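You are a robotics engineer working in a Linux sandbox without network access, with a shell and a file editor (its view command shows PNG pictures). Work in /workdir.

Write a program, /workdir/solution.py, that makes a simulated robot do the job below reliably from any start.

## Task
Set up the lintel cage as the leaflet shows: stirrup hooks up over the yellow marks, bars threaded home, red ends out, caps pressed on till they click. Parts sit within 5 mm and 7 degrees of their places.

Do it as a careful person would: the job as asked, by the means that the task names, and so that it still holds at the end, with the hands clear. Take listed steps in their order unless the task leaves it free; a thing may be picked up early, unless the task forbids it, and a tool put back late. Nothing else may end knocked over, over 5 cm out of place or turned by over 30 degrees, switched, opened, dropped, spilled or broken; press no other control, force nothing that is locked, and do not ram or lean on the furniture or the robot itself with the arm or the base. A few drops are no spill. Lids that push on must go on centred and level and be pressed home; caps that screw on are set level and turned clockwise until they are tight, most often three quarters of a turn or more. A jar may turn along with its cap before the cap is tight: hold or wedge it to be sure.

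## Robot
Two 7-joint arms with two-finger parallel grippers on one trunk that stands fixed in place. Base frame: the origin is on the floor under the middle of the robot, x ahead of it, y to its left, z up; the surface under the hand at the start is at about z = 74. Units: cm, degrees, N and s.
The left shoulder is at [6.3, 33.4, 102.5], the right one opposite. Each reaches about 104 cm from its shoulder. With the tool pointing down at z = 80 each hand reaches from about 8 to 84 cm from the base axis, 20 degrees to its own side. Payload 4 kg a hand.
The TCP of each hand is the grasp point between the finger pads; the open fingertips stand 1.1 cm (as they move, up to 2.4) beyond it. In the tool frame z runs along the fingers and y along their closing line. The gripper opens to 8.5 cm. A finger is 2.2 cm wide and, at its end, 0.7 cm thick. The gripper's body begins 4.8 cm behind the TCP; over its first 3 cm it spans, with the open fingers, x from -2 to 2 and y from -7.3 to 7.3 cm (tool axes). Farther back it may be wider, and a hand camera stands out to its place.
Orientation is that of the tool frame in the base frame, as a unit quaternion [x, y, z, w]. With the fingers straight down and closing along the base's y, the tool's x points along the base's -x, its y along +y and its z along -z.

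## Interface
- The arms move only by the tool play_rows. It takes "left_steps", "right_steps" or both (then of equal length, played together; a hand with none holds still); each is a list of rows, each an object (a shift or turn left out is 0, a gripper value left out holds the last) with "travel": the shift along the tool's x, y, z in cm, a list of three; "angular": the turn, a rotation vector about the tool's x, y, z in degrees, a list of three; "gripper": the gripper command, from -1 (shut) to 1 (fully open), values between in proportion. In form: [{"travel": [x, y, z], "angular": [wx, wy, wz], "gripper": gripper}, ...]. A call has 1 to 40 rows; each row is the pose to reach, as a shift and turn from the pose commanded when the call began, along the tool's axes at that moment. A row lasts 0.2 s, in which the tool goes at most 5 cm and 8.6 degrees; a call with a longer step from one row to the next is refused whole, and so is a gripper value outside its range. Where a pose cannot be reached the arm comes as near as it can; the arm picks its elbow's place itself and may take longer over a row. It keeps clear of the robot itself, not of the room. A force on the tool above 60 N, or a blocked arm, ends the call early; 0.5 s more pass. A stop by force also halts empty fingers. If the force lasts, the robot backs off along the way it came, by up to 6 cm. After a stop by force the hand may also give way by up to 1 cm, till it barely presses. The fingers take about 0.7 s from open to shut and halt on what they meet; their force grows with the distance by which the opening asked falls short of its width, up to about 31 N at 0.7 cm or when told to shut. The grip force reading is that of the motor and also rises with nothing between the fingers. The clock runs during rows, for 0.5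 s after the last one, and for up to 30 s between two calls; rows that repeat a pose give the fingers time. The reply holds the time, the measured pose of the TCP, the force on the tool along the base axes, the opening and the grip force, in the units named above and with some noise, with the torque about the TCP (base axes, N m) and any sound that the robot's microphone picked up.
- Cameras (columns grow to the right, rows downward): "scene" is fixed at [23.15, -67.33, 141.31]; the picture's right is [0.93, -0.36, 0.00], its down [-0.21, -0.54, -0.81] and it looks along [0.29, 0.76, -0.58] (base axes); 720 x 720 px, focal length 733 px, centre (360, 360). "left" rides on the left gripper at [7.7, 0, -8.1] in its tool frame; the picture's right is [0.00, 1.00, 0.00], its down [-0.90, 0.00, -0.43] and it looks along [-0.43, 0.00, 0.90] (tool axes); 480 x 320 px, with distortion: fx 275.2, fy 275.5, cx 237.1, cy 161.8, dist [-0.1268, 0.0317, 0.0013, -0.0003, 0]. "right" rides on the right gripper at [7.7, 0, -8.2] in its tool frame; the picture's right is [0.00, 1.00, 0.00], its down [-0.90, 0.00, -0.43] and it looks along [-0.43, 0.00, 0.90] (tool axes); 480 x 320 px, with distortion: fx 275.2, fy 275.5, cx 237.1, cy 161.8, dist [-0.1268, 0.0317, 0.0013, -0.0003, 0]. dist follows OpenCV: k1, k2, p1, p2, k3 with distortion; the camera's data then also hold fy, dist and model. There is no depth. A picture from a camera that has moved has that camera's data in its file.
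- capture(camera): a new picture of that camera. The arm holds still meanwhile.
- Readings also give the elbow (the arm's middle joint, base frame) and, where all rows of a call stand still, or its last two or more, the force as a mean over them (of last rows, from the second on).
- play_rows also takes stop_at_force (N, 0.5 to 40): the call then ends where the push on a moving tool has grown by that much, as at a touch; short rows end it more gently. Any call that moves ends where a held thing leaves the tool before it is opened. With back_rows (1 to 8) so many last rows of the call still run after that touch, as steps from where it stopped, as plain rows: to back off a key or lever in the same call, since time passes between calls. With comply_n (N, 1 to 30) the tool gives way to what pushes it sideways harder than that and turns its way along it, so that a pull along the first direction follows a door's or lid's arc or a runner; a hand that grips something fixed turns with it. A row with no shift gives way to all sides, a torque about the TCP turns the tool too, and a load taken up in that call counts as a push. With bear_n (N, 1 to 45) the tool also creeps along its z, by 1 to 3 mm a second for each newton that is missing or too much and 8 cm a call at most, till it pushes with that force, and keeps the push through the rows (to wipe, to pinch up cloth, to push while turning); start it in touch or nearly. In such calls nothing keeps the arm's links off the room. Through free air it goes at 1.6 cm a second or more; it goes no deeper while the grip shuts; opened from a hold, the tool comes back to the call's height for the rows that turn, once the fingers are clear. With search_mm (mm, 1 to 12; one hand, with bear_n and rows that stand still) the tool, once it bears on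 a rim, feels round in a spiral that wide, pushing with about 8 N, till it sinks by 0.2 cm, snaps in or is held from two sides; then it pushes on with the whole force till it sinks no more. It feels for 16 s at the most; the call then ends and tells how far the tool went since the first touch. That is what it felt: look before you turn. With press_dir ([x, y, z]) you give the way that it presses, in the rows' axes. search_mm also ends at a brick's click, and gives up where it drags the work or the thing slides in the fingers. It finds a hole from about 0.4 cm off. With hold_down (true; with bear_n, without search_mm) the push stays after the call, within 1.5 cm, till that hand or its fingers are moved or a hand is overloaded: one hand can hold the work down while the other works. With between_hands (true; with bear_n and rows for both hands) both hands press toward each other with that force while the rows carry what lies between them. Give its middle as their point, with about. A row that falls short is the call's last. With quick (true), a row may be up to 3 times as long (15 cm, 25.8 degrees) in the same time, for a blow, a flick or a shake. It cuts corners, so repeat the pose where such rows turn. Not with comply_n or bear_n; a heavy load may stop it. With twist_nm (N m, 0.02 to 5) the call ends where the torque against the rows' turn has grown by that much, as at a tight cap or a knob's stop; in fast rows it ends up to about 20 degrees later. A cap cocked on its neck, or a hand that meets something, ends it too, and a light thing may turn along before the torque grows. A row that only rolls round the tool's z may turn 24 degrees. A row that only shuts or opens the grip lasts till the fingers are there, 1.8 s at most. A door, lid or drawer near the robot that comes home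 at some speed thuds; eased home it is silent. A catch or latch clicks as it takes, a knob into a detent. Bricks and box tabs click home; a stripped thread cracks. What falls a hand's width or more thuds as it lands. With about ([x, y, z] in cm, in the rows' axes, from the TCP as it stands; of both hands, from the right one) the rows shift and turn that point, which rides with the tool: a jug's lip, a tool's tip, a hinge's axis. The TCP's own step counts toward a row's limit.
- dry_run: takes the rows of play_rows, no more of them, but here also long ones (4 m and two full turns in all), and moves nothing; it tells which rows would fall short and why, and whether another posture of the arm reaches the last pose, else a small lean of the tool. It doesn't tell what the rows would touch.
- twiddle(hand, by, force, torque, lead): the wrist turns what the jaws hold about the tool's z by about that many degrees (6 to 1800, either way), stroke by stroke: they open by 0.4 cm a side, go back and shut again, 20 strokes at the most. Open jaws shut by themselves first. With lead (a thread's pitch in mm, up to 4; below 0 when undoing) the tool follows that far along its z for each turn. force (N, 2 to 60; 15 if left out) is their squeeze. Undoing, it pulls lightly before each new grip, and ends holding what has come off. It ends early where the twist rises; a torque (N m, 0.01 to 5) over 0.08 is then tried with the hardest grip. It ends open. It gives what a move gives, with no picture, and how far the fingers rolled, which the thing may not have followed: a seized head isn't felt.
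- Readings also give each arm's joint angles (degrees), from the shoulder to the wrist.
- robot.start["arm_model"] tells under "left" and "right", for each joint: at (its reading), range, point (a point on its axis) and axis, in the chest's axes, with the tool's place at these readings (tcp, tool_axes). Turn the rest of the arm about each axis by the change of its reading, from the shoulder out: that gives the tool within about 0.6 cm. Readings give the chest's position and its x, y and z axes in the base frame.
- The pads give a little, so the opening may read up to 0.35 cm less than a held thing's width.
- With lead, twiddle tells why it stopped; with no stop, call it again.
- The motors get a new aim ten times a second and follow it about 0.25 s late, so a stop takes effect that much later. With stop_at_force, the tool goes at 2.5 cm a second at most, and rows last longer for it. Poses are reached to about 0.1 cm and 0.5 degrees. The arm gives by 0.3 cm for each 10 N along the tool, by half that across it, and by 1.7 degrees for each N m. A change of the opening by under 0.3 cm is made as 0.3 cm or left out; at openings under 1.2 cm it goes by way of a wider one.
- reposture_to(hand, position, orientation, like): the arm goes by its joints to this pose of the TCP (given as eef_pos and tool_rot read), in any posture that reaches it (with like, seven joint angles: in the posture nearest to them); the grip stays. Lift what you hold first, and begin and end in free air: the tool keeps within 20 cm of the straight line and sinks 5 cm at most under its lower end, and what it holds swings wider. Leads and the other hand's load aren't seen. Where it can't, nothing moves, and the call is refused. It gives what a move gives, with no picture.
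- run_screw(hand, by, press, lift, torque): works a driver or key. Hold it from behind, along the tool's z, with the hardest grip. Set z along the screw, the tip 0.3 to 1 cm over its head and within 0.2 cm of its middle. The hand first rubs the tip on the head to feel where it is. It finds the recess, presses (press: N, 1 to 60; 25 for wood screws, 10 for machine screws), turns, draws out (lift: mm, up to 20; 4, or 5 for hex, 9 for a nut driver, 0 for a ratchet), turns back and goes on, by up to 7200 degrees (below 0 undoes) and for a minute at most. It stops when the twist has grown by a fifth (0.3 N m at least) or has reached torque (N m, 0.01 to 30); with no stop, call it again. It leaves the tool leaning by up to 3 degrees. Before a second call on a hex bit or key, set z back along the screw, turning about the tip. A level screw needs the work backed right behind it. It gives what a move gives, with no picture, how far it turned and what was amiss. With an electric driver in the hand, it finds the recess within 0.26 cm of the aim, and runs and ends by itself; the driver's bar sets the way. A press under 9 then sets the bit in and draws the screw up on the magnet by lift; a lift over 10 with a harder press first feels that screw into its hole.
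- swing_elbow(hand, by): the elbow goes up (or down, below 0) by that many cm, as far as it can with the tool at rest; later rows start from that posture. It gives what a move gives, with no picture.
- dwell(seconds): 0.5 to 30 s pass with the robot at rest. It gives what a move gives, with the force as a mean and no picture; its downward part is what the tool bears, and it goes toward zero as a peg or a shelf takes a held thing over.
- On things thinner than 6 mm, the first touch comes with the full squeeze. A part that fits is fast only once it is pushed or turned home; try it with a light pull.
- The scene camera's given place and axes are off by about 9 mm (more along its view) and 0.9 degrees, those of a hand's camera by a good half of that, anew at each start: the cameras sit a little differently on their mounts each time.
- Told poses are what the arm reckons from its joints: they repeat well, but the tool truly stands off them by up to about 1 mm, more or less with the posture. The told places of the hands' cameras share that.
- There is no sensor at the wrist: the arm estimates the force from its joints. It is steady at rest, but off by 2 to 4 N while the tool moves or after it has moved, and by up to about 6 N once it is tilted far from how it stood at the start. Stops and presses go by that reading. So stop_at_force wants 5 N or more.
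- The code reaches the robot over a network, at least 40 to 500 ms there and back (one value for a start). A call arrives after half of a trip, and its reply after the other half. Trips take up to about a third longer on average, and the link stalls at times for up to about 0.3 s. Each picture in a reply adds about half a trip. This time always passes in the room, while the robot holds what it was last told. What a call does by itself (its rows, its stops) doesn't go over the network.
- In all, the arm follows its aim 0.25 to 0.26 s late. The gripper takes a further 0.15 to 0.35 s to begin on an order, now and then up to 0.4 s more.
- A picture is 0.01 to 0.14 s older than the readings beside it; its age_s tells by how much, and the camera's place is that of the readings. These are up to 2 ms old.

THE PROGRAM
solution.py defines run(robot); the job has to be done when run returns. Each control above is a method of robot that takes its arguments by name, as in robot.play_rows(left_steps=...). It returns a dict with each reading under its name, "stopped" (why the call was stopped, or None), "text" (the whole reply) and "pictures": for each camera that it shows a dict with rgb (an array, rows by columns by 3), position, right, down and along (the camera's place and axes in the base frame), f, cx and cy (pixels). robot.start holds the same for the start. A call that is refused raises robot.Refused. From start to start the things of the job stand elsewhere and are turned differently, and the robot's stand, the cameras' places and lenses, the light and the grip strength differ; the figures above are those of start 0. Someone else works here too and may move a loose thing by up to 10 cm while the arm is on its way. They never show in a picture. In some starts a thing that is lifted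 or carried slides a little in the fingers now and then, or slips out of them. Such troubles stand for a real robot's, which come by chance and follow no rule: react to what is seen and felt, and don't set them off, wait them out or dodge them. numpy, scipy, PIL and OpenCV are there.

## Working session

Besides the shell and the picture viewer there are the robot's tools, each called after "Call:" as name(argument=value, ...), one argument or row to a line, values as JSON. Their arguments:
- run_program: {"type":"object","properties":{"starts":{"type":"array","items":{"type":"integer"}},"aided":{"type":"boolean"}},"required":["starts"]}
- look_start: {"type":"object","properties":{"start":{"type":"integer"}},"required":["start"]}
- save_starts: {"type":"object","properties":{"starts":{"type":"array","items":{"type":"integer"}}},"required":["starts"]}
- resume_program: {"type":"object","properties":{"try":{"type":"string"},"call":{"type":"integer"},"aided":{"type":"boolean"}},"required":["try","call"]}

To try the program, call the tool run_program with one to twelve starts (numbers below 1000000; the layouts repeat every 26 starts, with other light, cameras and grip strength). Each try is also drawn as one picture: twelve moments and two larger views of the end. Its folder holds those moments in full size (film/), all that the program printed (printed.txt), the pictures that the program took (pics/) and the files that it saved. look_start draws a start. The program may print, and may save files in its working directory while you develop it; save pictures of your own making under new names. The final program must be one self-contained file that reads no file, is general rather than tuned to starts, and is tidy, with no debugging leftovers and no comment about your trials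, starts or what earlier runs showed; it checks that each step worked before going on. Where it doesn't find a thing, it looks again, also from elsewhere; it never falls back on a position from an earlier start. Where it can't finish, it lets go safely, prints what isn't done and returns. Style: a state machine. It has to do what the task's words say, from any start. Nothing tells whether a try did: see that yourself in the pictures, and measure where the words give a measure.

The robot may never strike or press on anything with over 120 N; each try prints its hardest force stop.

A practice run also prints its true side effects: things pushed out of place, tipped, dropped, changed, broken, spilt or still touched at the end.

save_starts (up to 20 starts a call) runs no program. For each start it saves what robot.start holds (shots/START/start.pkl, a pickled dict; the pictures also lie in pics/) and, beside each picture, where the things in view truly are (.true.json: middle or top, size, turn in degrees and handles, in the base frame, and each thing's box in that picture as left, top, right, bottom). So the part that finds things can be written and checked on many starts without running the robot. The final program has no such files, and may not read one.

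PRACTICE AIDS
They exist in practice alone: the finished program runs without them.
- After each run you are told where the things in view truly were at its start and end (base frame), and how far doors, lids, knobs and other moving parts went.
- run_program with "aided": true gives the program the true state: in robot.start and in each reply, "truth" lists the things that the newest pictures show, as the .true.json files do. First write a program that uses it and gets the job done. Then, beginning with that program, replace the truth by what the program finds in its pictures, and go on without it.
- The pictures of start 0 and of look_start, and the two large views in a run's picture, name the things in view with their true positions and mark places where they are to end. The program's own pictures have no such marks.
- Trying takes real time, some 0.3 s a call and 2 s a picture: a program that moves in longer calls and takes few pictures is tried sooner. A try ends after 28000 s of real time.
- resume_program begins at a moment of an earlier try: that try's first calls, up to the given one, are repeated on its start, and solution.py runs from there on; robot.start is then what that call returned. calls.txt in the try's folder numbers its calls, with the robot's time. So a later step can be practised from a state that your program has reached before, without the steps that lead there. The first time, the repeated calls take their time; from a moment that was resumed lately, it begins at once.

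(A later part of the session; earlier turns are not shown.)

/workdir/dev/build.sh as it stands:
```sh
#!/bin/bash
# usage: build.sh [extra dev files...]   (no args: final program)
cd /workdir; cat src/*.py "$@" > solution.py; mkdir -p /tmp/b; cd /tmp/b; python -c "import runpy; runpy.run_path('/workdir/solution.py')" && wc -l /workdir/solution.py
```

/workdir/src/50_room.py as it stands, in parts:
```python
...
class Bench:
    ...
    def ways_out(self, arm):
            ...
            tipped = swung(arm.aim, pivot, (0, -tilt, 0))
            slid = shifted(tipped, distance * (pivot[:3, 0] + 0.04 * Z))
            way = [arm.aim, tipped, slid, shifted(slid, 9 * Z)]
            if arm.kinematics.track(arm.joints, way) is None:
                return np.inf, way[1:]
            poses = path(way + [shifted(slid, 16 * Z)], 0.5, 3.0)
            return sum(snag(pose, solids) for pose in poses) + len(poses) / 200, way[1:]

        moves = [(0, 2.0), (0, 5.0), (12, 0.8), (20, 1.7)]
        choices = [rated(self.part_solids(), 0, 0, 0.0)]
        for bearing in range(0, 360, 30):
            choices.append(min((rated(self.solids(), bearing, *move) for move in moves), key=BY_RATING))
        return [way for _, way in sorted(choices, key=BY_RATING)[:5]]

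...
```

```bash
cd /workdir && sed -i 's/moves = \[(0, 2.0), (0, 5.0), (12, 0.8), (20, 1.7)\]/moves = [(0, 2.0), (0, 5.0), (12, 0.8), (20, 1.7), (30, 2.2)]/' src/50_room.py && grep -n "moves = " src/50_room.py && dev/build.sh && timeout 550 python dev/q8.py
```

```text
144:        moves = [(0, 2.0), (0, 5.0), (12, 0.8), (20, 1.7), (30, 2.2)]
1969 /workdir/solution.py
[[65.1 61.7 66.8 57.5 59.5 65.5 59.8 58.5 62.2 63.1 58.7 71.5 65.5 70.8 64.6 59.5 61.6 59.5 67.4 63.5 56.8 58.4 65.6 59.8 66.4 54.9]
 [24.5 24.3 26.4 17.7 15.6 19.  20.5 32.5 26.6 24.2 23.  16.6 29.  15.3 25.8 21.4 22.8 27.6 15.4 16.7 17.7 28.6 18.5 30.7 19.  30.5]
 [-6.4 -2.   1.5 -0.2  0.2 -4.2  1.9  3.7 -4.4 -4.   6.3 -5.5 -2.  -6.3  1.6 -0.7 -2.7  6.7 -5.9 -1.2  0.6  2.5  1.1  5.4  0.2  2.8]]
73.5 16.6 -5.5 24/7 18/1 23/6 10/6 20/3 20/5 7/5 24/11 14/11 1/6 2/12 28/4 6/4 32/10 12/10 3/4 2/10
72 26 -6 19/2 20/4 20/3 20/4 19/2 23/5 9/5 27/11 15/11 6/6 6/11 31/3 7/3 34/9 13/9 5/4 3/10
68.8 28.4 2.5 23/6 23/8 23/6 22/6 21/4 17/2 4/2 21/8 10/8 10/2 11/8 25/0 3/0 29/6 9/6 11/1 10/6
63 28 7 29/12 29/13 28/11 27/11 25/8 18/4 6/4 23/10 12/10 10/5 0/11 26/3 4/3 30/9 10/9 1/3 1/9
52 30.5 2.8 32/16 33/29 28/10 32/28 30/14 33/16 20/16 37/22 26/22 15/17 16/23 41/14 18/14 !34/X 24/20 16/15 14/21
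54.5 17.7 0 30/13 29/25 28/11 31/16 29/13 33/20 21/20 37/26 27/26 13/20 15/26 41/18 19/18 !34/X 25/24 16/18 16/24
58 26.6 -4.4 32/15 32/17 33/16 32/16 31/14 35/17 21/17 39/22 27/22 17/18 18/23 43/15 19/15 !34/X 25/20 17/16 16/21
57 16 -6 32/16 32/16 31/14 29/14 27/11 37/22 24/22 41/28 30/28 17/22 19/28 !30/X 22/20 !33/X 28/25 19/20 19/26
```

```bash
cd /workdir && cat src/15_wire.py src/20_view.py src/30_jig.py
```

```text
# ----------------------------------------------------------------------------- pictures

# A small network that tells rusty wire from wood, shadows and paint by the colours across a line.
# Each row is one hidden unit: fifteen input weights, its bias and its output weight.
WIRE_UNITS = np.float32([
    [-167, -351, 189, 120, 609, -292, -169, -563, 180, 10, -80, -119, -10, 8, 52, 1, 10],
    [6, 19, -3, -8, -273, 207, -202, 184, -330, 66, -69, 274, -4, 2, 3, 1, 10],
    [3, -7, 10, -3, -37, 20, 9, 177, -121, -2, -67, -15, 7, -65, -131, -3, -10],
    [-2, 98, -6, -29, 56, 42, -110, -298, 94, 9, -9, 67, -9, 34, 49, 4, -10],
    [13, -12, 28, -2, 0, 25, 3, 201, -134, -18, -36, 76, 17, 71, -46, 12, -10],
    [6, -64, 22, -3, -47, -56, -14, -255, 50, 18, 102, -41, 5, -415, -48, -3, -10],
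    [21, 105, 150, -61, 81, -324, 31, -52, -124, -1, 139, 98, -1, 8, -16, 13, -10],
    [3, -22, -48, -22, -155, 168, -43, -11, -27, 10, 40, 65, -34, 105, 57, -12, -10],
    [-8, -176, -105, -28, 293, 247, 29, -84, -142, -43, 217, 97, 24, 20, -127, -18, -10],
    [-2, -15, -60, -128, -350, 117, 36, 78, -417, -67, -108, 196, 0, -70, -22, 15, -10],
    [-55, -179, -16, 93, 118, 66, -23, -41, -27, 17, 33, 14, 14, -257, -96, 29, -10],
    [-17, -79, -23, 14, 581, 244, 13, -132, -107, 4, -36, -19, 9, 415, 416, -27, -10]]) / 10
WIRE_BIAS = 8.7

# The layers of a picture: in each of them one material is brighter than the wood around it.
YELLOW, DARK, RED, STEEL = range(4)
COMPASS = np.array([(np.cos(angle), np.sin(angle)) for angle in np.arange(8) * np.pi / 8], np.float32)


class View:
    """A picture from a hand's camera, with the hand's state at that moment."""

    def __init__(self, picture, arm):
        self.arm = arm
        self.rgb = np.asarray(picture["rgb"], np.float32)
        self.size = np.array(self.rgb.shape[1::-1])
        self.smooth = cv2.GaussianBlur(self.rgb, (0, 0), 0.7)
        red, green, blue = np.log(np.array(cv2.split(self.smooth)) + 12)
        self.tones = np.dstack([green, red - green, blue - green])
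        self.tint = np.median(self.tones[::3, ::3], axis=(0, 1))
        told = np.array([picture["right"], picture["down"], picture["along"]], float).T
        self.told = make_pose(picture["position"], Rotation.from_matrix(told).as_matrix())
        self.focal = np.array([picture["f"], picture.get("fy", picture["f"])], float)
        self.centre = np.array([picture["cx"], picture["cy"]], float)
        self.distortion = np.array(picture.get("dist", np.zeros(5)), float)
        self.hands = [boxes_at(arm.pose, finger_boxes(arm.opening)),
                      boxes_at(arm.other.pose, hand_boxes(arm.other.opening))]

    @property
    def pose(self):
        """Where the camera is, going by the calibration of its mount."""
        return nudged(self.told, self.arm.mount)

    @cached_property
    def balanced(self):
        """The tones relative to the picture's brightness and to the camera's colour cast."""
        return self.tones - np.float32([self.tint[0], *self.arm.tint[1:]])

    @cached_property
    def layers(self):
        bright, reddish, bluish = cv2.split(100 * self.balanced)
        return [-reddish - bluish, -2 * np.exp((bright + reddish) / 100 + 4), reddish + bluish, bluish - reddish]

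    @cached_property
    def streaks(self):
        """The tones smeared at right angles to each compass direction, one below the other."""
        return np.vstack([np.mean([sample(self.balanced, self.pixel_grid() + step * normal[::-1] * (1, -1))
                                   for step in range(-5, 6, 2)], axis=0) for normal in COMPASS])

    @cached_property
    def wire_maps(self):
        """For each compass direction, the percent chance that a pixel is the middle of a distant wire."""
        odds = np.array([self.wire_odds(self.pixel_grid(), normal, 2.7) for normal in COMPASS])
        return np.uint8(50 + 50 * np.tanh(odds / 2 + 0.6))

    def pixel_grid(self):
        return np.float32(np.dstack(np.meshgrid(*map(np.arange, self.size))))

    def wire_odds(self, pixels, normals, radius):
        """The log odds that a wire of a radius (in pixels) runs through each pixel, across its normal."""
        band = np.float32(compass_index(normals)[..., None] * (0, self.size[1]))
        first, second, middle, third, fourth = (
            sample(self.streaks, np.clip(pixels + offset * normals, 0, np.float32(self.size - 1)) + band)
            for offset in (-radius - 2, -radius / 2, 0, radius / 2, radius + 2))
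        sides, odds = [tap - middle for tap in (first, second, third, fourth)], WIRE_BIAS
        for taps in (sides, sides[::-1]):
            inputs = np.concatenate(taps + [middle], axis=-1)
            odds += np.maximum(inputs @ WIRE_UNITS[:, :15].T + WIRE_UNITS[:, 15], 0) @ WIRE_UNITS[:, 16]
        return odds

    def project(self, points, pose=None):
        """The pixels of points, and which of them lie in the picture."""
        pose = self.pose if pose is None else pose
        local = (points - place(pose)) @ axes(pose)
        depth = np.maximum(local[..., 2], 0.5)
        x, y = local[..., 0] / depth, local[..., 1] / depth
        k1, k2, p1, p2, k3 = self.distortion
        r2 = np.minimum(x * x + y * y, 2.5)
        gain = 1 + r2 * (k1 + r2 * (k2 + r2 * k3)) + 2 * p1 * y + 2 * p2 * x
        u = self.focal[0] * (x * gain + p2 * r2) + self.centre[0]
        v = self.focal[1] * (y * gain + p1 * r2) + self.centre[1]
        inside = ((depth > 2) & (r2 < 2.5) & (u > 3) & (v > 3)
                  & (u < self.size[0] - 4) & (v < self.size[1] - 4))
        return np.stack([u, v], axis=-1), inside

    def rays(self, pixels):
        matrix = np.array([[self.focal[0], 0, self.centre[0]], [0, self.focal[1], self.centre[1]], Z])
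        flat = cv2.undistortPoints(np.array(pixels, float).reshape(-1, 1, 2), matrix, self.distortion)
        return unit(rotate(self.pose, np.c_[flat[:, 0], np.ones(len(flat))]))

    def hidden(self, points, solids=(), slack=0.25):
        """Which points lie behind a hand or one of the solids."""
        result = np.zeros(len(points), bool)
        eye = place(self.pose)
        distance = np.linalg.norm(points - eye, axis=1)
        for frame, lows, highs in (*self.hands, *solids):
            start = (eye - place(frame)) @ axes(frame)
            sight = np.float32(((points - eye) @ axes(frame)).T[:, None] + 1e-6)
            first = np.float32(lows - 0.05 - start).T[..., None] / sight
            second = np.float32(highs + 0.05 - start).T[..., None] / sight
            enter, leave = np.minimum(first, second).max(axis=0), np.maximum(first, second).min(axis=0)
            result |= ((enter < leave) & (enter > 0) & (enter < 1 - slack / distance)).any(axis=0)
        return result

    def sees(self, points, solids=()):
        return self.project(points)[1] & ~self.hidden(points, solids)

    def normals(self, outline):
        """The pixels of an outline and its outward normals in the picture."""
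        pixels = self.project(outline.points)[0]
        along = unit(self.project(outline.points + 0.02 * outline.tangents)[0] - pixels)
        outward = self.project(outline.points + 0.02 * outline.outward)[0] - pixels
        normals = along[..., ::-1] * (1, -1)
        return pixels, normals * np.sign((normals * outward).sum(axis=-1, keepdims=True))

    def contrast(self, pixels, normals, layers):
        """How much brighter the inside of each edge is than its outside; pixels is (edges, ..., 2)."""
        result = np.zeros(pixels.shape[:-1], np.float32)
        for layer in np.unique(layers):
            mine = layers == layer
            result[mine] = (sample(self.layers[layer], pixels[mine] - 1.2 * normals[mine])
                            - sample(self.layers[layer], pixels[mine] + 1.2 * normals[mine]))
        return result

    def sharpness(self, pixels, normals):
        """How much the colour changes across each edge, in whatever way."""
        return np.linalg.norm(sample(self.smooth, pixels - normals) - sample(self.smooth, pixels + normals), axis=-1)


def compass_index(normals):
    return np.rint(np.arctan2(normals[..., 1], normals[..., 0]) * 8 / np.pi).astype(int) % 8


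def sample(image, pixels):
    """An image's values at pixels of any shape (..., 2)."""
    flat = np.asarray(pixels, np.float32).reshape(-1, 2)
    padded = np.zeros((len(flat) // 1024 + 1, 1024, 2), np.float32)
    padded.reshape(-1, 2)[:len(flat)] = flat
    values = cv2.remap(image, padded, None, cv2.INTER_LINEAR, borderMode=cv2.BORDER_REPLICATE)
    return values.reshape(-1, *image.shape[2:])[:len(flat)].reshape(np.shape(pixels)[:-1] + image.shape[2:])


def nearest_peaks(measure, pixels, normals, reach):
    """For each pixel, where a measure peaks within reach along its normal, and how high."""
    reach = np.reshape(reach, (-1, 1))
    widest = np.ceil(reach.max(initial=1)) + 1
    offsets = np.arange(-widest, widest + 0.1, 0.5)
    profile = measure(pixels[:, None] + offsets[:, None] * normals[:, None], normals[:, None])
    before, middle, after = profile[:, :-2], profile[:, 1:-1], profile[:, 2:]
    peaks = middle * ((middle >= before) & (middle >= after) & (np.abs(offsets[1:-1]) <= reach))
    best = (peaks * np.exp(-0.5 * (offsets[1:-1] / reach) ** 2)).argmax(axis=1)
    rows = np.arange(len(best))
    before, middle, after = before[rows, best], peaks[rows, best], after[rows, best]
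    fraction = 0.25 * (after - before) / np.maximum(2 * middle - before - after, 1e-3)
    offset = offsets[best + 1] + np.clip(fraction, -0.25, 0.25)
    return pixels + offset[:, None] * normals, middle


class Outline:
    """Points on the edges of a thing, with the layer in which each edge shows."""

    def __init__(self, points, tangents, outward, layers):
        self.points, self.tangents, self.outward, self.layers = points, tangents, outward, layers

    def at(self, pose):
        return Outline(transform(pose, self.points), rotate(pose, self.tangents),
                       rotate(pose, self.outward), self.layers)

    def only(self, chosen):
        return Outline(self.points[chosen], self.tangents[chosen], self.outward[chosen],
                       self.layers[chosen])


def adjust(misfit, values, spread, tolerance):
    """A few robust Gauss-Newton steps on a misfit in pixels; the values are drawn to zero by spread."""
    prior = np.diag((0.5 / np.asarray(spread, float)) ** 2)
    errors = misfit(values)
    jacobian = np.array([(misfit(values + 1e-3 * e) - errors) / 1e-3 for e in np.eye(len(values))]).T
    step = np.zeros(len(values))
    for _ in range(4):
        weighted = jacobian.T / (1 + ((errors + jacobian @ step) / tolerance) ** 2)
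        step = -np.linalg.solve(weighted @ jacobian + prior, weighted @ errors + prior @ values)
    return values + step


# ------------------------------------------------------------------------------ the jig

def mark_patches(side, y):
    """A slot's yellow marks on one side, on the bed and on the post: (middle, half, half, normal)."""
    return [(np.array([6.21 * side, y, 0.0]), 0.69 * X, 1.38 * Y, Z),
            (np.array([5.26 * side, y, 2.61]), 1.37 * Z, 0.9 * Y, side * X)]


def jig_outline():
    """The rims of the holes and of every place for a mark, with their faces' normals and middles."""
    rows = []
    for side, y in itertools.product((-1, 1), SLOT_Y):
        for middle, first, second, face in mark_patches(side, y):
            for out, along in ((first, second), (-first, second), (second, first), (-second, first)):
                rows += [(middle + out + share * along, unit(along), unit(out), YELLOW, face, middle)
                         for share in (-0.6, -0.2, 0.2, 0.6)]
    for y, radius, face in ((PLATE_Y, 1.18, -Y), (-PLATE_Y, 0.57, Y), (ENTRY_Y, 1.08, -Y)):
        for x, z, angle in itertools.product(HOLE_X, HOLE_Z, np.arange(0, 360, 22.5)):
            out, middle = turn(angle * Y) @ X, np.array([x, y, z])
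            rows.append((middle + radius * out, np.cross(out, Y), out, DARK, face, middle))
    *outline, faces, middles = (np.array(column) for column in zip(*rows))
    return Outline(*outline), faces, middles


def spot_jig(view):
    """The jig's rough pose from its two rows of blue posts, and how clearly they show (0 to 1)."""
    cell = 0.4
    xs, ys = np.arange(25, 100, cell), np.arange(-60, 85, cell)
    level = BENCH_Z + BED_HEIGHT
    grid = np.stack(np.broadcast_arrays(xs[:, None], ys, level + POST_HEIGHT - 0.6), axis=-1)
    logs = np.log(cv2.GaussianBlur(view.rgb, (0, 0), 1.5) + 10)
    seen = view.sees(grid.reshape(-1, 3)).reshape(grid.shape[:2])
    blue = np.where(seen, sample(logs[..., 2] - logs[..., 0], view.project(grid)[0]), np.nan)

    def at(image, offset):
        return np.roll(image, tuple(-np.round(offset[:2] / cell).astype(int)), axis=(0, 1))

    best = (0.0, None)
    for yaw in np.arange(-40, 41, 2.0):
        rotation = turn(yaw * Z)
        beside = np.maximum(at(blue, 2.75 * rotation[:, 1]), at(blue, -2.75 * rotation[:, 1]))
        post = np.nan_to_num(np.clip((blue - beside - 0.15) / 0.6, 0, 1))
        post = cv2.GaussianBlur(cv2.dilate(post, np.ones((3, 3))), (0, 0), 1.0)
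        score = np.mean([at(post, rotation @ (x, y, 0)) for x in (-4.45, 4.45) for y in SLOT_Y], axis=0)
        row, column = np.unravel_index(score.argmax(), score.shape)
        if score[row, column] > best[0]:
            best = (score[row, column], make_pose((xs[row], ys[column], level), rotation))
    return best


def calibrate(jig, views):
    """Fits the jig's pose and the cameras' mounts to the views. Gives the pose and each view's match."""
    outline, faces, middles = jig_outline()
    arms = list(dict.fromkeys(view.arm for view in views))
    spread = np.r_[3, 3, 0.03, 0.02, 0.02, 10, np.tile([0.5] * 3 + [0.6] * 3, len(arms))]
    values = np.concatenate([np.zeros(6)] + [arm.mount for arm in arms])
    shifts = np.mgrid[-21:22:1.5, -21:22:1.5].reshape(2, -1).T

    def match(view, pose, reach, slide):
        edges = outline.at(pose)
        facing = (unit(place(view.pose) - edges.points) * rotate(pose, faces)).sum(axis=1) > 0.3
        index = np.flatnonzero(facing & view.sees(edges.points, [boxes_at(pose, JIG_BOXES)]))
        pixels, normals = view.normals(edges.only(index))
        layers, shift = edges.layers[index], np.zeros(2)
        if slide:
            contrast = view.contrast(pixels[:, None] + shifts, 2 * normals[:, None], layers)
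            shift = shifts[np.clip(contrast, -20, 60).sum(axis=0).argmax()]
        inner = view.project(transform(pose, (outline.points[index] + middles[index]) / 2))[0]
        there = (layers == DARK) | (sample(view.layers[YELLOW], inner + shift) > 30)
        found, contrast = nearest_peaks(partial(view.contrast, layers=layers), pixels + shift, normals, reach)
        good = there & (contrast > 12)
        close = good & (np.linalg.norm(found - pixels, axis=1) < 1.2)
        return view, index[good], found[good], normals[good], close.sum() / max(there.sum(), 20)

    def misfit(values):
        points, errors = transform(nudged(jig, values[:6]), outline.points), []
        for view, index, found, normals, _ in matches:
            camera = nudged(view.told, values[6:].reshape(-1, 6)[arms.index(view.arm)])
            errors.append(((view.project(points[index], camera)[0] - found) * normals).sum(axis=1))
        return np.concatenate(errors)

    for arm in arms:
        arm.tint = np.median([view.tint for view in views if view.arm is arm], axis=0)
    for stage, reach in enumerate((6, 5, 5, 3, 2, 2, 1.5)):
        matches = [match(view, nudged(jig, values[:6]), reach, stage < 2) for view in views]
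        values = adjust(misfit, values, spread, max(0.4, reach / 3))
        for arm, mount in zip(arms, values[6:].reshape(-1, 6)):
            arm.mount = mount
    return nudged(jig, values[:6]), [share for *_, share in matches]


def marked_sides(jig, views):
    """For each slot the side of the jig (-1 or 1 along its x) that bears the yellow mark."""
    solids, sides = [boxes_at(jig, JIG_BOXES)], []
    for y in SLOT_Y:
        yellowness = []
        for side in (-1, 1):
            points = transform(jig, [middle + 0.1 * face + share * along for share in (-0.6, 0, 0.6)
                                     for middle, _, along, face in mark_patches(side, y)])
            values = [sample(view.layers[YELLOW], view.project(points)[0])[view.sees(points, solids)]
                      for view in views]
            yellowness.append(np.median(np.concatenate(values + [[0.0]])))
        if abs(yellowness[1] - yellowness[0]) < 15:
            raise Setback("a yellow mark does not show")
        sides.append(1 if yellowness[1] > yellowness[0] else -1)
    return sides
```

```bash
cd /workdir && diff /tmp/src_031/10_arm.py src/10_arm.py; cat src/40_parts.py
```

```text
56c56
<         """How awkward a posture is; infinite if it cannot be taken."""
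---
>         """How awkward a posture is: near a limit, the upper arm leaning back or the wrist straight."""
60c60
<         margins = np.r_[margins, abs(joints[5]) + 5]
---
>         margins = np.r_[margins, joints[1] + 15, abs(joints[5]) + 5]
# ---------------------------------------------------------------------------- the parts

def tube_outline(points, tangents, radius, eye, layer):
    """The two sides of a tube as they show from an eye."""
    across = np.cross(tangents, unit(points - eye))
    outward = np.r_[unit(across), -unit(across)]
    outline = Outline(np.tile(points, (2, 1)) + radius * outward,
                      np.tile(np.broadcast_to(tangents, points.shape), (2, 1)),
                      outward, np.full(len(outward), layer))
    return outline.only(np.tile(np.linalg.norm(across, axis=1) > 0.1, 2))


def joined(*outlines):
    return Outline(*(np.concatenate([getattr(outline, name) for outline in outlines])
                     for name in ("points", "tangents", "outward", "layers")))


def axes_along(direction):
    """Axes whose y is a direction and whose x is level."""
    direction = unit(direction)
    level = unit(np.cross(direction, Z + 1e-4 * X))
    return np.stack([level, direction, np.cross(level, direction)], axis=-1)


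def rings(profile, count):
    """Points on circles about the y axis, each given by its y and its radius."""
    return np.array([(radius * np.cos(angle), y, radius * np.sin(angle))
                     for y, radius in profile for angle in np.arange(count) * 2 * np.pi / count])


def evenly(line, spacing, image):
    """Points along a line and its tangents there, evenly spaced along an image of the line."""
    lengths = np.r_[0, np.cumsum(np.linalg.norm(np.diff(image, axis=0), axis=1))]
    marks = np.arange(spacing / 2, lengths[-1], spacing)
    before, points, after = (np.stack([np.interp(marks + step, lengths, row) for row in line.T], axis=1)
                             for step in (-spacing / 3, 0.0, spacing / 3))
    return points, unit(after - before)


def stirrup_wire(spacing):
    """Points along a stirrup's wire, from the end of one hook to the end of the other, and tangents."""
    def bend(x, y, z, first, last):
        return [(x + 1.2 * np.cos(angle), y, z + 1.2 * np.sin(angle))
                for angle in np.radians(np.linspace(first, last, 10))]

    line = np.array(bend(-3, 0.28, 4, 225, 90) + bend(3, 0, 4, 90, 0) + bend(3, 0, -4, 0, -90)
                    + bend(-3, 0, -4, 270, 180) + bend(-3, -0.32, 4, 180, 45))
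    tail = np.array([2.0, 0.0, -2.0])
    line = np.vstack([line[0] + tail, line, line[-1] + tail])
    return evenly(line, spacing, line)


# The tool's pose is given in the part's frame, and the pinched rod's in the tool's frame.
Grasp = namedtuple("Grasp", "cost tool rod width firm")
STIRRUP_TOP = make_pose((0.7, 0.05, 5.2), turn(87.6 * Z))


def pinch(cost, rod, width, lean, bite, swap=1, firm=True):
    """The grasp on a rod that runs along the y axis of a frame, coming down its z.

    The fingers lean toward y, their pads reach past the rod's axis by the bite, and the
    camera looks along y, or against it if swap is -1.
    """
    sine, cosine = np.sin(np.radians(swap * lean)), np.cos(np.radians(lean))
    inset = min(PAD_HALF, bite / (2 * abs(sine) + 1e-6))
    contact = (np.sign(sine) * (PAD_HALF - inset), 0.0,
               fingertip(width) - (bite - inset * abs(sine)) / cosine)
    rotation = tool_axes(90 * swap, swap * lean)
    tool = make_pose(-rotation @ contact, rotation)
    return Grasp(cost, rod @ tool, inverse(tool), width, firm)


def makeshift_grasps(rods, width, leans, bites):
    """Grasps that will do for a part that lies awkwardly; the rods are (cost, frame)."""
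    return [pinch(2 + cost + abs(lean) / 60 + (0.3 + abs(lean) / 150) / bite, rod, width, lean, bite, swap, False)
            for (cost, rod), lean, bite, swap in itertools.product(rods, leans, bites, (1, -1))]


class Part:
    """A part that is round about its y axis, unless its class says otherwise.

    In its own frame, BOXES enclose it, POINTS lie inside it and HOLDER is what it is stored on.
    FLIPS are the turns under which it looks much the same, SYMMETRIES those that change nothing,
    and SLIPS those that it may make between the pads. Its pose is None while that is not known.
    """

    FLIPS = SYMMETRIES = [np.eye(4)]
    LEAST_SHARE = 0.5
    SLIPS = [(pitch, 0, 0) for pitch in (0, -3, 3, -7, 7, -12, 12, -18, 18, -25, 25)]

    def __init__(self):
        self.pose = None

    @staticmethod
    def plain(pose):
        """The simplest of the poses that put the part in the same place."""
        return make_pose(place(pose), axes_along(pose[:3, 1]))

    @classmethod
    def stored(cls, poses):
        """Whether a part at a pose is as upright and as high as on its holder."""
        return (np.abs(poses[..., 2, 3] - BENCH_Z - cls.STORED_HEIGHT) < 0.6) & (np.abs(poses[..., 2, 2]) > 0.985)

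    @classmethod
    def on_holder(cls, pose):
        return make_pose((*pose[:2, 3], BENCH_Z + cls.STORED_HEIGHT), axes_along(pose[:3, 1] * (X + Y)))

    @classmethod
    def settled(cls, pose):
        """A measured pose, corrected by what is known about the surface that the part lies on."""
        return pose

    @staticmethod
    def strength(view, outline, scale, pixels, normals):
        """How clearly the outline shows at these pixels; from 1 on it counts."""
        return view.contrast(pixels, normals, outline.layers) / 5


class Stirrup(Part):
    """Its frame: x across it with the hooks at -x, y through it, z toward the hooks' end."""

    NAME = "stirrup"
    BOXES = [((-4.5, -0.3, -5.5), (4.5, 0.3, -4.9)), ((-4.5, -0.3, 4.9), (4.5, 0.45, 5.5)),
             ((-4.5, -0.5, -5.5), (-3.9, 0.3, 5.5)), ((3.9, -0.3, -5.5), (4.5, 0.3, 5.5)),
             ((-4.1, 0.0, 1.0), (-1.7, 0.6, 3.4)), ((-2.4, -0.6, 2.7), (0.0, 0.0, 5.1))]
    POINTS, TANGENTS = stirrup_wire(0.5)
    EXTENT = (4.2, 0.0, 7.0)
    FLIPS = [np.eye(4)] + [make_pose(rotation=turn(180 * axis)) for axis in (X, Y, Z)]
    STORED_HEIGHT = 6.25
    TAKEN_FROM = Y
    HOLDER = [((-2.6, -2.5, -STORED_HEIGHT), (2.6, 2.5, -5.55)),
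              ((-5.1, -1.1, -5.5), (5.1, -0.4, -3.05)), ((-5.1, 0.4, -5.5), (5.1, 1.1, -3.05))]
    SLIPS = sorted(itertools.product(range(-18, 19, 9), range(-60, 61, 10), [0]), key=np.linalg.norm)
    FIRM_GRASPS = [pinch(abs(lean) / 40, STIRRUP_TOP, 0.6, lean, 1.3, swap)
                   for lean in (0, -10, 10, -20, 20) for swap in (1, -1)]

    @staticmethod
    def plain(pose):
        return pose

    @classmethod
    @cache
    def grasps(cls):
        sides = [make_pose(rotation=turn(angle * Y)) @ make_pose((shift, 0, half), turn(90 * Z))
                 for angle, half, shifts in ((90, 4.2, (-2.5, 0, 2.5)), (180, 5.2, (-1.5, 1.5)), (270, 4.2, (-2.5, 0)))
                 for shift in shifts]
        rods = [(abs(roll) / 120 + (side is not STIRRUP_TOP), nudged(side, (0, 0, 0, 0, roll, 0)))
                for side in [STIRRUP_TOP, *sides] for roll in range(-135, 136, 15)]
        return cls.FIRM_GRASPS + makeshift_grasps(rods, 0.6, (0, -25, 25, -45, 45), (1.2, 0.7, 0.45, 0.3, 0.15))

    @classmethod
    def outline(cls, eye):
        across = np.cross(cls.TANGENTS, unit(cls.POINTS - eye))
        outline = Outline(cls.POINTS, cls.TANGENTS, unit(across), np.zeros(len(across)))
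        return outline.only(np.linalg.norm(across, axis=1) > 0.3)

    @staticmethod
    def strength(view, outline, scale, pixels, normals):
        odds = view.wire_odds(pixels, normals, 0.3 * scale[:, None, None])
        return 2.5 + gaussian_filter1d(odds, 1.5, axis=1)

    @staticmethod
    def maps(view):
        return [view.wire_maps.max(axis=0), *view.wire_maps]

    @staticmethod
    def seeds(evidence, points, seen):
        """Poses from pairs of points where wires run toward a common corner."""
        directions = unit([steps for steps in itertools.product(range(-2, 3), repeat=3)
                           if steps > (0, 0, 0) and np.abs(steps).max() == 2])
        support = sum(evidence.at(points[:, None] + shift * directions, 1, directions, seen[..., None])
                      for shift in (-0.8, 0, 0.8))
        best = np.argsort(-support.max(axis=1))[:1500]
        points, tangents = points[best], directions[support[best].argmax(axis=1)]
        first, second = cKDTree(points).query_pairs(11.0, output_type="ndarray").T
        offset, normal = points[second] - points[first], np.cross(tangents[first], tangents[second])
        corner = ((np.linalg.norm(normal, axis=1) > 0.95) & (np.abs((offset * normal).sum(axis=1)) < 1)
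                  & (np.linalg.norm(np.cross(offset, tangents[first]), axis=1) > 2))
        chosen = RANDOM.permutation(np.flatnonzero(corner))[:5000]
        first, offset = first[chosen], offset[chosen]
        along = (offset * tangents[first]).sum(axis=1, keepdims=True) * tangents[first]
        sides = unit(1e-3 * tangents[first] - along), unit(offset - along)
        return np.concatenate([make_pose(points[first] + along + 4.2 * x + 5.2 * z,
                                         np.stack([x, np.cross(z, x), z], axis=-1))
                               for x, z in (sides, sides[::-1])])

    @classmethod
    def rate(cls, evidence, poses):
        ring = slice(10, -9, 2)
        points = transform(poses, cls.POINTS[ring])
        in_rack = cls.stored(poses)[:, None] & (points[..., 2] < BENCH_Z + 3)
        return np.average(evidence.at(points, 1, rotate(poses, cls.TANGENTS[ring])), 1, 1 - 0.7 * in_rack)


class Bar(Part):
    """Its frame: y runs from the red end to the tip."""

    NAME = "bar"
    HALF = 19.5
    RED_LENGTH = 4.5
    BOXES = [((-0.55, -HALF, -0.55), (0.55, HALF, 0.55))]
    POINTS = np.linspace(-HALF * Y, HALF * Y, 60)
    EXTENT = (0.0, HALF, 0.0)
    LEAST_SHARE = 0.35
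    STORED_HEIGHT = 2.1
    TAKEN_FROM = X
    HOLDER = [((left, y - 0.85, -2.1), (right, y + 0.85, top)) for y in (-11.5, 11.5)
              for left, right, top in ((-2.6, 2.6, -0.6), (-1.2, -0.65, 0.5), (0.65, 1.2, 0.5))]
    FIRM_GRASPS = [pinch(cost, make_pose(-4.2 * Y), 1.0, 30, bite) for cost, bite in ((0.0, 1.5), (1.5, 1.15))]
    END_GRASPS = [pinch(1.5 - bite, make_pose(-17.9 * Y), 1.0, 30, bite) for bite in (1.5, 1.1, 0.7, 0.45)]

    @classmethod
    @cache
    def grasps(cls):
        rods = [(abs(shift) / 3, make_pose(shift * Y)) for shift in range(-8, 9, 2)]
        return cls.FIRM_GRASPS + makeshift_grasps(rods, 1.0, (0, -20, 20), (1.2, 0.8, 0.55, 0.4, 0.25, 0.1))

    @classmethod
    def settled(cls, pose):
        for height in (cls.STORED_HEIGHT, 0.53):
            if abs(pose[2, 3] - BENCH_Z - height) + cls.HALF * abs(pose[2, 1]) < 0.75:
                return shifted(cls.on_holder(pose), (height - cls.STORED_HEIGHT) * Z)
        return pose

    @classmethod
    def outline(cls, eye):
        radius, band = 0.53, cls.RED_LENGTH - cls.HALF
        facing = unit(eye * (1, 0, 1))
        across = np.cross(facing, Y)
        rows = [(y * Y + radius * (side * np.cos(angle) * facing + np.sin(angle) * across),
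                 np.cos(angle) * across - side * np.sin(angle) * facing, out * Y, layer)
                for y, out, side, layer in ((-cls.HALF, -1, np.sign(eye[1] + cls.HALF), RED),
                                            (band, 1, 1, RED),
                                            (cls.HALF, 1, np.sign(cls.HALF - eye[1]), STEEL))
                for angle in np.linspace(-0.5, 0.5, 5)]
        return joined(tube_outline(np.arange(0.4 - cls.HALF, band, 0.6)[:, None] * Y, Y, radius, eye, RED),
                      tube_outline(np.arange(band + 0.8, cls.HALF, 0.9)[:, None] * Y, Y, radius, eye, STEEL),
                      Outline(*(np.array(column) for column in zip(*rows))))

    @staticmethod
    def maps(view):
        return [np.clip(3 * view.layers[RED] - 60, 0, 100), np.clip(5 * view.layers[STEEL] - 40, 0, 100)]

    @classmethod
    def seeds(cls, evidence, points, seen):
        """Bars that run from a red point in any direction, most of them nearly level."""
        slopes = RANDOM.choice((0.0, 0.0, 0.1, 0.4), (30000, 1))
        directions = unit(RANDOM.normal(size=(30000, 3)) * (X + Y + slopes * Z))
        return make_pose(RANDOM.choice(points, 30000) + (cls.HALF - cls.RED_LENGTH / 2) * directions,
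                         axes_along(directions))

    @classmethod
    def rate(cls, evidence, poses):
        band = cls.RED_LENGTH - cls.HALF
        red, steel = (evidence.at(transform(poses, np.linspace(first, last, count)[:, None] * Y), layer)
                      for layer, (first, last, count) in enumerate([(0.2 - cls.HALF, band - 0.2, 6),
                                                                    (band + 0.5, cls.HALF - 0.3, 14)]))
        return np.sqrt(red.mean(axis=1) * steel.mean(axis=1))


class Cap(Part):
    """Its frame: y runs from the dome to the mouth of the socket."""

    NAME = "cap"
    HALF = 1.95
    BOXES = [((-1.9, -HALF, -1.9), (1.9, -0.65, 1.9)), ((-0.95, -0.65, -0.95), (0.95, HALF, 0.95))]
    POINTS = rings([(-1.1, 1.4), (0.3, 0.5), (1.5, 0.5)], 10)
    EXTENT = (0.0, HALF, 0.0)
    STEM = rings([(-0.65, 0.925), (HALF, 0.925)], 24)
    HEAD = rings([(-0.65, 1.9), (-1.4, 1.9), (-1.8, 1.2), (-HALF, 0.5)], 24)
    SYMMETRIES = [make_pose(rotation=turn(angle * Y)) for angle in sorted(range(-160, 181, 20), key=abs)]
    SLIPS = [(pitch, 0, 0) for pitch in sorted(range(-88, 89, 8), key=abs)]
    LEAST_SHARE = 0.62
    STORED_HEIGHT = 2.4
    TAKEN_FROM = -Y
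    HOLDER = [((-2.0, -3.9, -STORED_HEIGHT), (2.0, 3.9, -1.9)), ((-1.4, 0.9, -1.9), (1.4, 1.9, -0.7))]
    FIRM_GRASPS = [pinch(cost, make_pose(-1.05 * Y), 3.8, 30, bite) for cost, bite in ((0.0, 1.4), (1.5, 1.0))]

    @classmethod
    @cache
    def grasps(cls):
        rims = [(0.0, make_pose(-1.05 * Y, turn(angle * X))) for angle in range(-60, 91, 15)]
        stems = [(0.3, make_pose(1.1 * Y, turn(angle * X))) for angle in range(-90, 1, 15)]
        ends = [(0.5, make_pose(rotation=turn(90 * Z)))]
        return (cls.FIRM_GRASPS
                + makeshift_grasps(rims, 3.8, [0], (1.0, 0.5))
                + makeshift_grasps(stems, 1.85, [0], (1.0, 0.5))
                + makeshift_grasps(ends, 2 * cls.HALF, (0, -30, 30), (0.6, 0.3)))

    @classmethod
    def outline(cls, eye):
        def flat(points):
            local = (eye - points) @ axes_along(eye)
            return np.float32(local[:, ::2] / local[:, 1:2] * np.linalg.norm(eye))

        rims = [body[cv2.convexHull(flat(body), returnPoints=False)[:, 0]] for body in (cls.STEM, cls.HEAD)]
        outlines = []
        for rim, other in zip(rims, rims[::-1]):
            loop = np.r_[rim, rim[:1]]
            points, tangents = evenly(loop, 0.25, flat(loop))
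            across = np.cross(tangents, points - eye)
            outward = unit(across * ((points - rim.mean(axis=0)) * across).sum(axis=1, keepdims=True))
            free = [cv2.pointPolygonTest(flat(other), point.tolist(), True) < -0.25 for point in flat(points)]
            outlines.append(Outline(points, tangents, outward, np.full(len(points), YELLOW)).only(free))
        return joined(*outlines)

    @staticmethod
    def strength(view, outline, scale, pixels, normals):
        contrast = view.contrast(pixels, normals, outline.layers)
        return np.tanh(contrast / 12) * (1 + view.sharpness(pixels, normals) / 10)

    @staticmethod
    def maps(view):
        return [np.clip(3 * view.layers[YELLOW] - 60, 0, 100)]

    @staticmethod
    def seeds(evidence, points, seen):
        return make_pose(RANDOM.choice(points, 8000), axes_along(RANDOM.normal(size=(8000, 3))))

    @staticmethod
    def rate(evidence, poses):
        skin = np.r_[rings([(-1.1, 1.8)], 12), rings([(0.5, 0.85), (1.8, 0.85)], 5)]
        return evidence.at(transform(poses, skin)).mean(axis=1)
```

```bash
cd /workdir && cat dev/replay.py; cat src/45_find.py
```

```text
# replay(dir, n): runs that try's own program on its recorded replies up to call n; gives (namespace, job)
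exec(open('/workdir/dev/off.py').read())
class Stop(BaseException): pass
def replay(d,n,state=None):
    d=os.path.abspath(d); L=pickle.load(open(d+'/rec.pkl','rb')); cwd=os.getcwd(); os.makedirs('/tmp/b',exist_ok=True); os.chdir('/tmp/b')
    class R:
        class Refused(Exception): pass
        start=L[0][2]; log=[L[0]]
        def __getattr__(s,name):
            def f(**kw):
                i=len(s.log)
                if i>n: raise Stop
                assert L[i][0]==name,(i,name,L[i][0]); s.log.append(L[i])
                if 'refused' in L[i][2]: raise s.Refused(L[i][2]['refused'])
                return L[i][2]
            return f
    ns={}; exec(compile(open(d+'/solution.py').read(),d+'/solution.py','exec'),ns); job=ns['Job'](R()); ns['VIEWS']=V=[]
    ns['_wrap'](ns['Arm'],'look',lambda s,r,b: (setattr(r,'i',len(R.log)-1),V.append(r),[x.__dict__.pop(k,None) for x in V[:-8] for k in('streaks','layers','balanced')]))
    ns['print']=lambda *a:None
    def halt(s):
        if len(R.log)>n: raise Stop
    if state: ns['_wrap'](ns['Job'],state,before=halt)
    try: job.run()
    except Stop: pass
    os.chdir(cwd)
    for o in [job,job.bench,job.left,job.right,job.left.kinematics,job.right.kinematics,*job.seats,*job.bench.parts,*V]: o.__class__=globals()[type(o).__name__]
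    for s in job.seats: s.kind=globals()[s.kind.__name__]
    job.holders={globals()[k.__name__]:v for k,v in job.holders.items()}
    return job,V,L
def worst(solids,P):
    out=[]
    for k,(f,lo,hi) in enumerate(solids):
        l=(P-place(f))@axes(f); o=np.maximum(lo[:,None]-l,l-hi[:,None]).max(2); b,i=np.unravel_index(o.argmin(),o.shape); out.append((round(o.min(),2),k,int(b),P[i]))
    return min(out,key=lambda t:t[0])
# ------------------------------------------------------------------------ finding parts

def fit(kind, guess, views, solids, spread=(1, 1, 1, 20, 20, 20), reach=0.6, pivot=None):
    """Moves a part's outline onto the edges in the views.

    The guess may shift and turn about a pivot by about the spread. Gives the pose and the
    share of the visible outline that lies on edges.
    """
    pivot = guess if pivot is None else pivot
    local = inverse(pivot) @ guess
    if kind.stored(guess):
        solids = solids + [boxes_at(kind.on_holder(guess), kind.HOLDER)]

    def match(view, pose, reach):
        eye = transform(inverse(pose), place(view.pose))
        outline = kind.outline(eye)
        outline = outline.only(view.sees(transform(pose, outline.points)))
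        framed = len(outline.points)
        outline = outline.only(view.sees(transform(pose, outline.points), solids))
        scale = view.focal[0] / np.linalg.norm(outline.points - eye, axis=1)
        pixels, normals = view.normals(outline.at(pose))
        found, strength = nearest_peaks(partial(kind.strength, view, outline, scale), pixels, normals,
                                        np.clip(reach * scale, 2, 20))
        normals = normals / np.hypot(0.9, 0.08 * scale)[:, None]
        good = strength > 1
        close = good & (np.abs(((found - pixels) * normals).sum(axis=1)) < 1)
        return view, outline.points[good], found[good], normals[good], (close.sum(), len(close), framed)

    def misfit(values):
        pose = nudged(pivot, values) @ local
        return np.concatenate([((view.project(transform(pose, points))[0] - found) * normals).sum(axis=1)
                               for view, points, found, normals, _ in matches])

    values = np.zeros(6)
    for stage_reach in np.geomspace(reach, 0.15, int(3 + 4 * reach)):
        matches = [match(view, nudged(pivot, values) @ local, stage_reach) for view in views]
        values = adjust(misfit, values, np.divide(spread, 4), 4 * stage_reach)
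    close, visible, framed = np.sum([counts for *_, counts in matches], axis=0)
    return squared(nudged(pivot, values) @ local), close / max(visible, 0.55 * framed, 25)


def silhouette(view, solids):
    """The pixels of a view that the solids cover."""
    covered = np.zeros(view.size[::-1], np.uint8)
    for frame, lows, highs in solids:
        for low, high in zip(lows, highs):
            pixels, inside = view.project(surface((frame, [low], [high])))
            if inside.any():
                cv2.fillConvexPoly(covered, cv2.convexHull(np.int32(pixels[inside] + 0.5)), 1)
    return covered > 0


class Evidence:
    """Maps of where one kind of part shows in several views, with the known ones blanked out."""

    UNSEEN = 255

    def __init__(self, kind, views, known):
        self.views, self.maps = views, [np.uint8(kind.maps(view)) for view in views]
        for view, maps in zip(self.views, self.maps):
            maps[:, silhouette(view, [boxes_at(pose, kind.BOXES) for pose in known])] = 0
            maps[:, silhouette(view, view.hands)] = self.UNSEEN

    def at(self, points, layer=0, tangents=None, seen=None):
        """The mean of a map (0 to 1) over the views; tangents pick among maps for compass directions."""
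        total, count = 0.0, 0.0
        for index, (view, maps) in enumerate(zip(self.views, self.maps)):
            pixels, inside = view.project(points)
            columns, rows = np.moveaxis(np.clip(pixels + 0.5, 0, view.size - 1).astype(int), -1, 0)
            layers = layer
            if tangents is not None:
                layers = layer + (compass_index(view.project(points + 0.1 * tangents)[0] - pixels) + 4) % 8
            values = maps[layers, rows, columns]
            inside = (inside if seen is None else seen[index]) & (values != self.UNSEEN)
            total, count = total + values * inside, count + inside
        return total / 100 / np.maximum(count, 3)


def rough_poses(kind, evidence, centre, solids):
    """The poses around a point that the evidence favours, the best first."""
    across, up = np.arange(-28, 28, 0.4), np.arange(BENCH_Z + 0.3, BENCH_Z + 16, 0.4)
    points = np.stack(np.meshgrid(centre[0] + across, centre[1] + across, up), axis=-1).reshape(-1, 3)
    points = points[np.argsort(-evidence.at(points))[:16000]]
    seen = np.array([view.sees(points, solids) for view in evidence.views])
    likely = evidence.at(points, seen=seen) > 0.6
    if not likely.any():
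        return []
    poses = kind.seeds(evidence, points[likely], seen[:, likely])

    def distinct(poses, count):
        shapes = axes(poses) * kind.EXTENT @ axes(poses).swapaxes(1, 2)
        marks = np.c_[place(poses), 0.7 * shapes.reshape(-1, 9)]
        order, kept = np.argsort(-kind.rate(evidence, poses)), []
        while len(order) and len(kept) < count:
            kept.append(order[0])
            order = order[np.linalg.norm(marks[order] - marks[order[0]], axis=1) > 0.9]
        return poses[kept]

    for count, size in ((300, 0.5), (200, 0.4), (120, 0.3), (80, 0.25), (50, 0.2), (40, 0.15), (30, 0.1)):
        changes = size * RANDOM.normal(size=(30, 6)) * np.repeat((1, 60 / max(kind.EXTENT)), 3)
        changes[0] = 0.0
        tries = nudged(distinct(poses, count)[:, None], changes)
        ratings = kind.rate(evidence, tries.reshape(-1, 4, 4)).reshape(-1, len(changes))
        poses = tries[np.arange(len(tries)), ratings.argmax(axis=1)]
    bottoms = transform(poses, kind.outline(100 * (X + Y + Z)).points)[..., 2].min(axis=1)
    likely = (bottoms > BENCH_Z - 0.8) & (kind.rate(evidence, poses) > 0.45)
    return list(distinct(poses[likely], 14)) if likely.any() else []


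def search(kind, count, views, centre, solids, known):
    """The poses of up to so many parts of a kind around a point, apart from the known ones."""
    found, candidates = [], []
    while len(found) < count:
        evidence, fresh = Evidence(kind, views, known + found), not candidates
        others = solids + [boxes_at(pose, kind.BOXES) for pose in found]
        candidates = candidates or rough_poses(kind, evidence, centre, others)
        candidates.sort(key=lambda pose: -kind.rate(evidence, pose[None])[0])
        fits = [fit(kind, pose @ flip, views, others, reach=0.45) for pose in candidates[:2] for flip in kind.FLIPS]
        pose, share = max(fits, key=lambda result: result[1], default=(None, 0.0))
        if share > 0.6 and kind.rate(evidence, pose[None])[0] > 0.45:
            found.append(kind.plain(pose))
        elif fresh:
            break
        else:
            candidates = []
    return found
```

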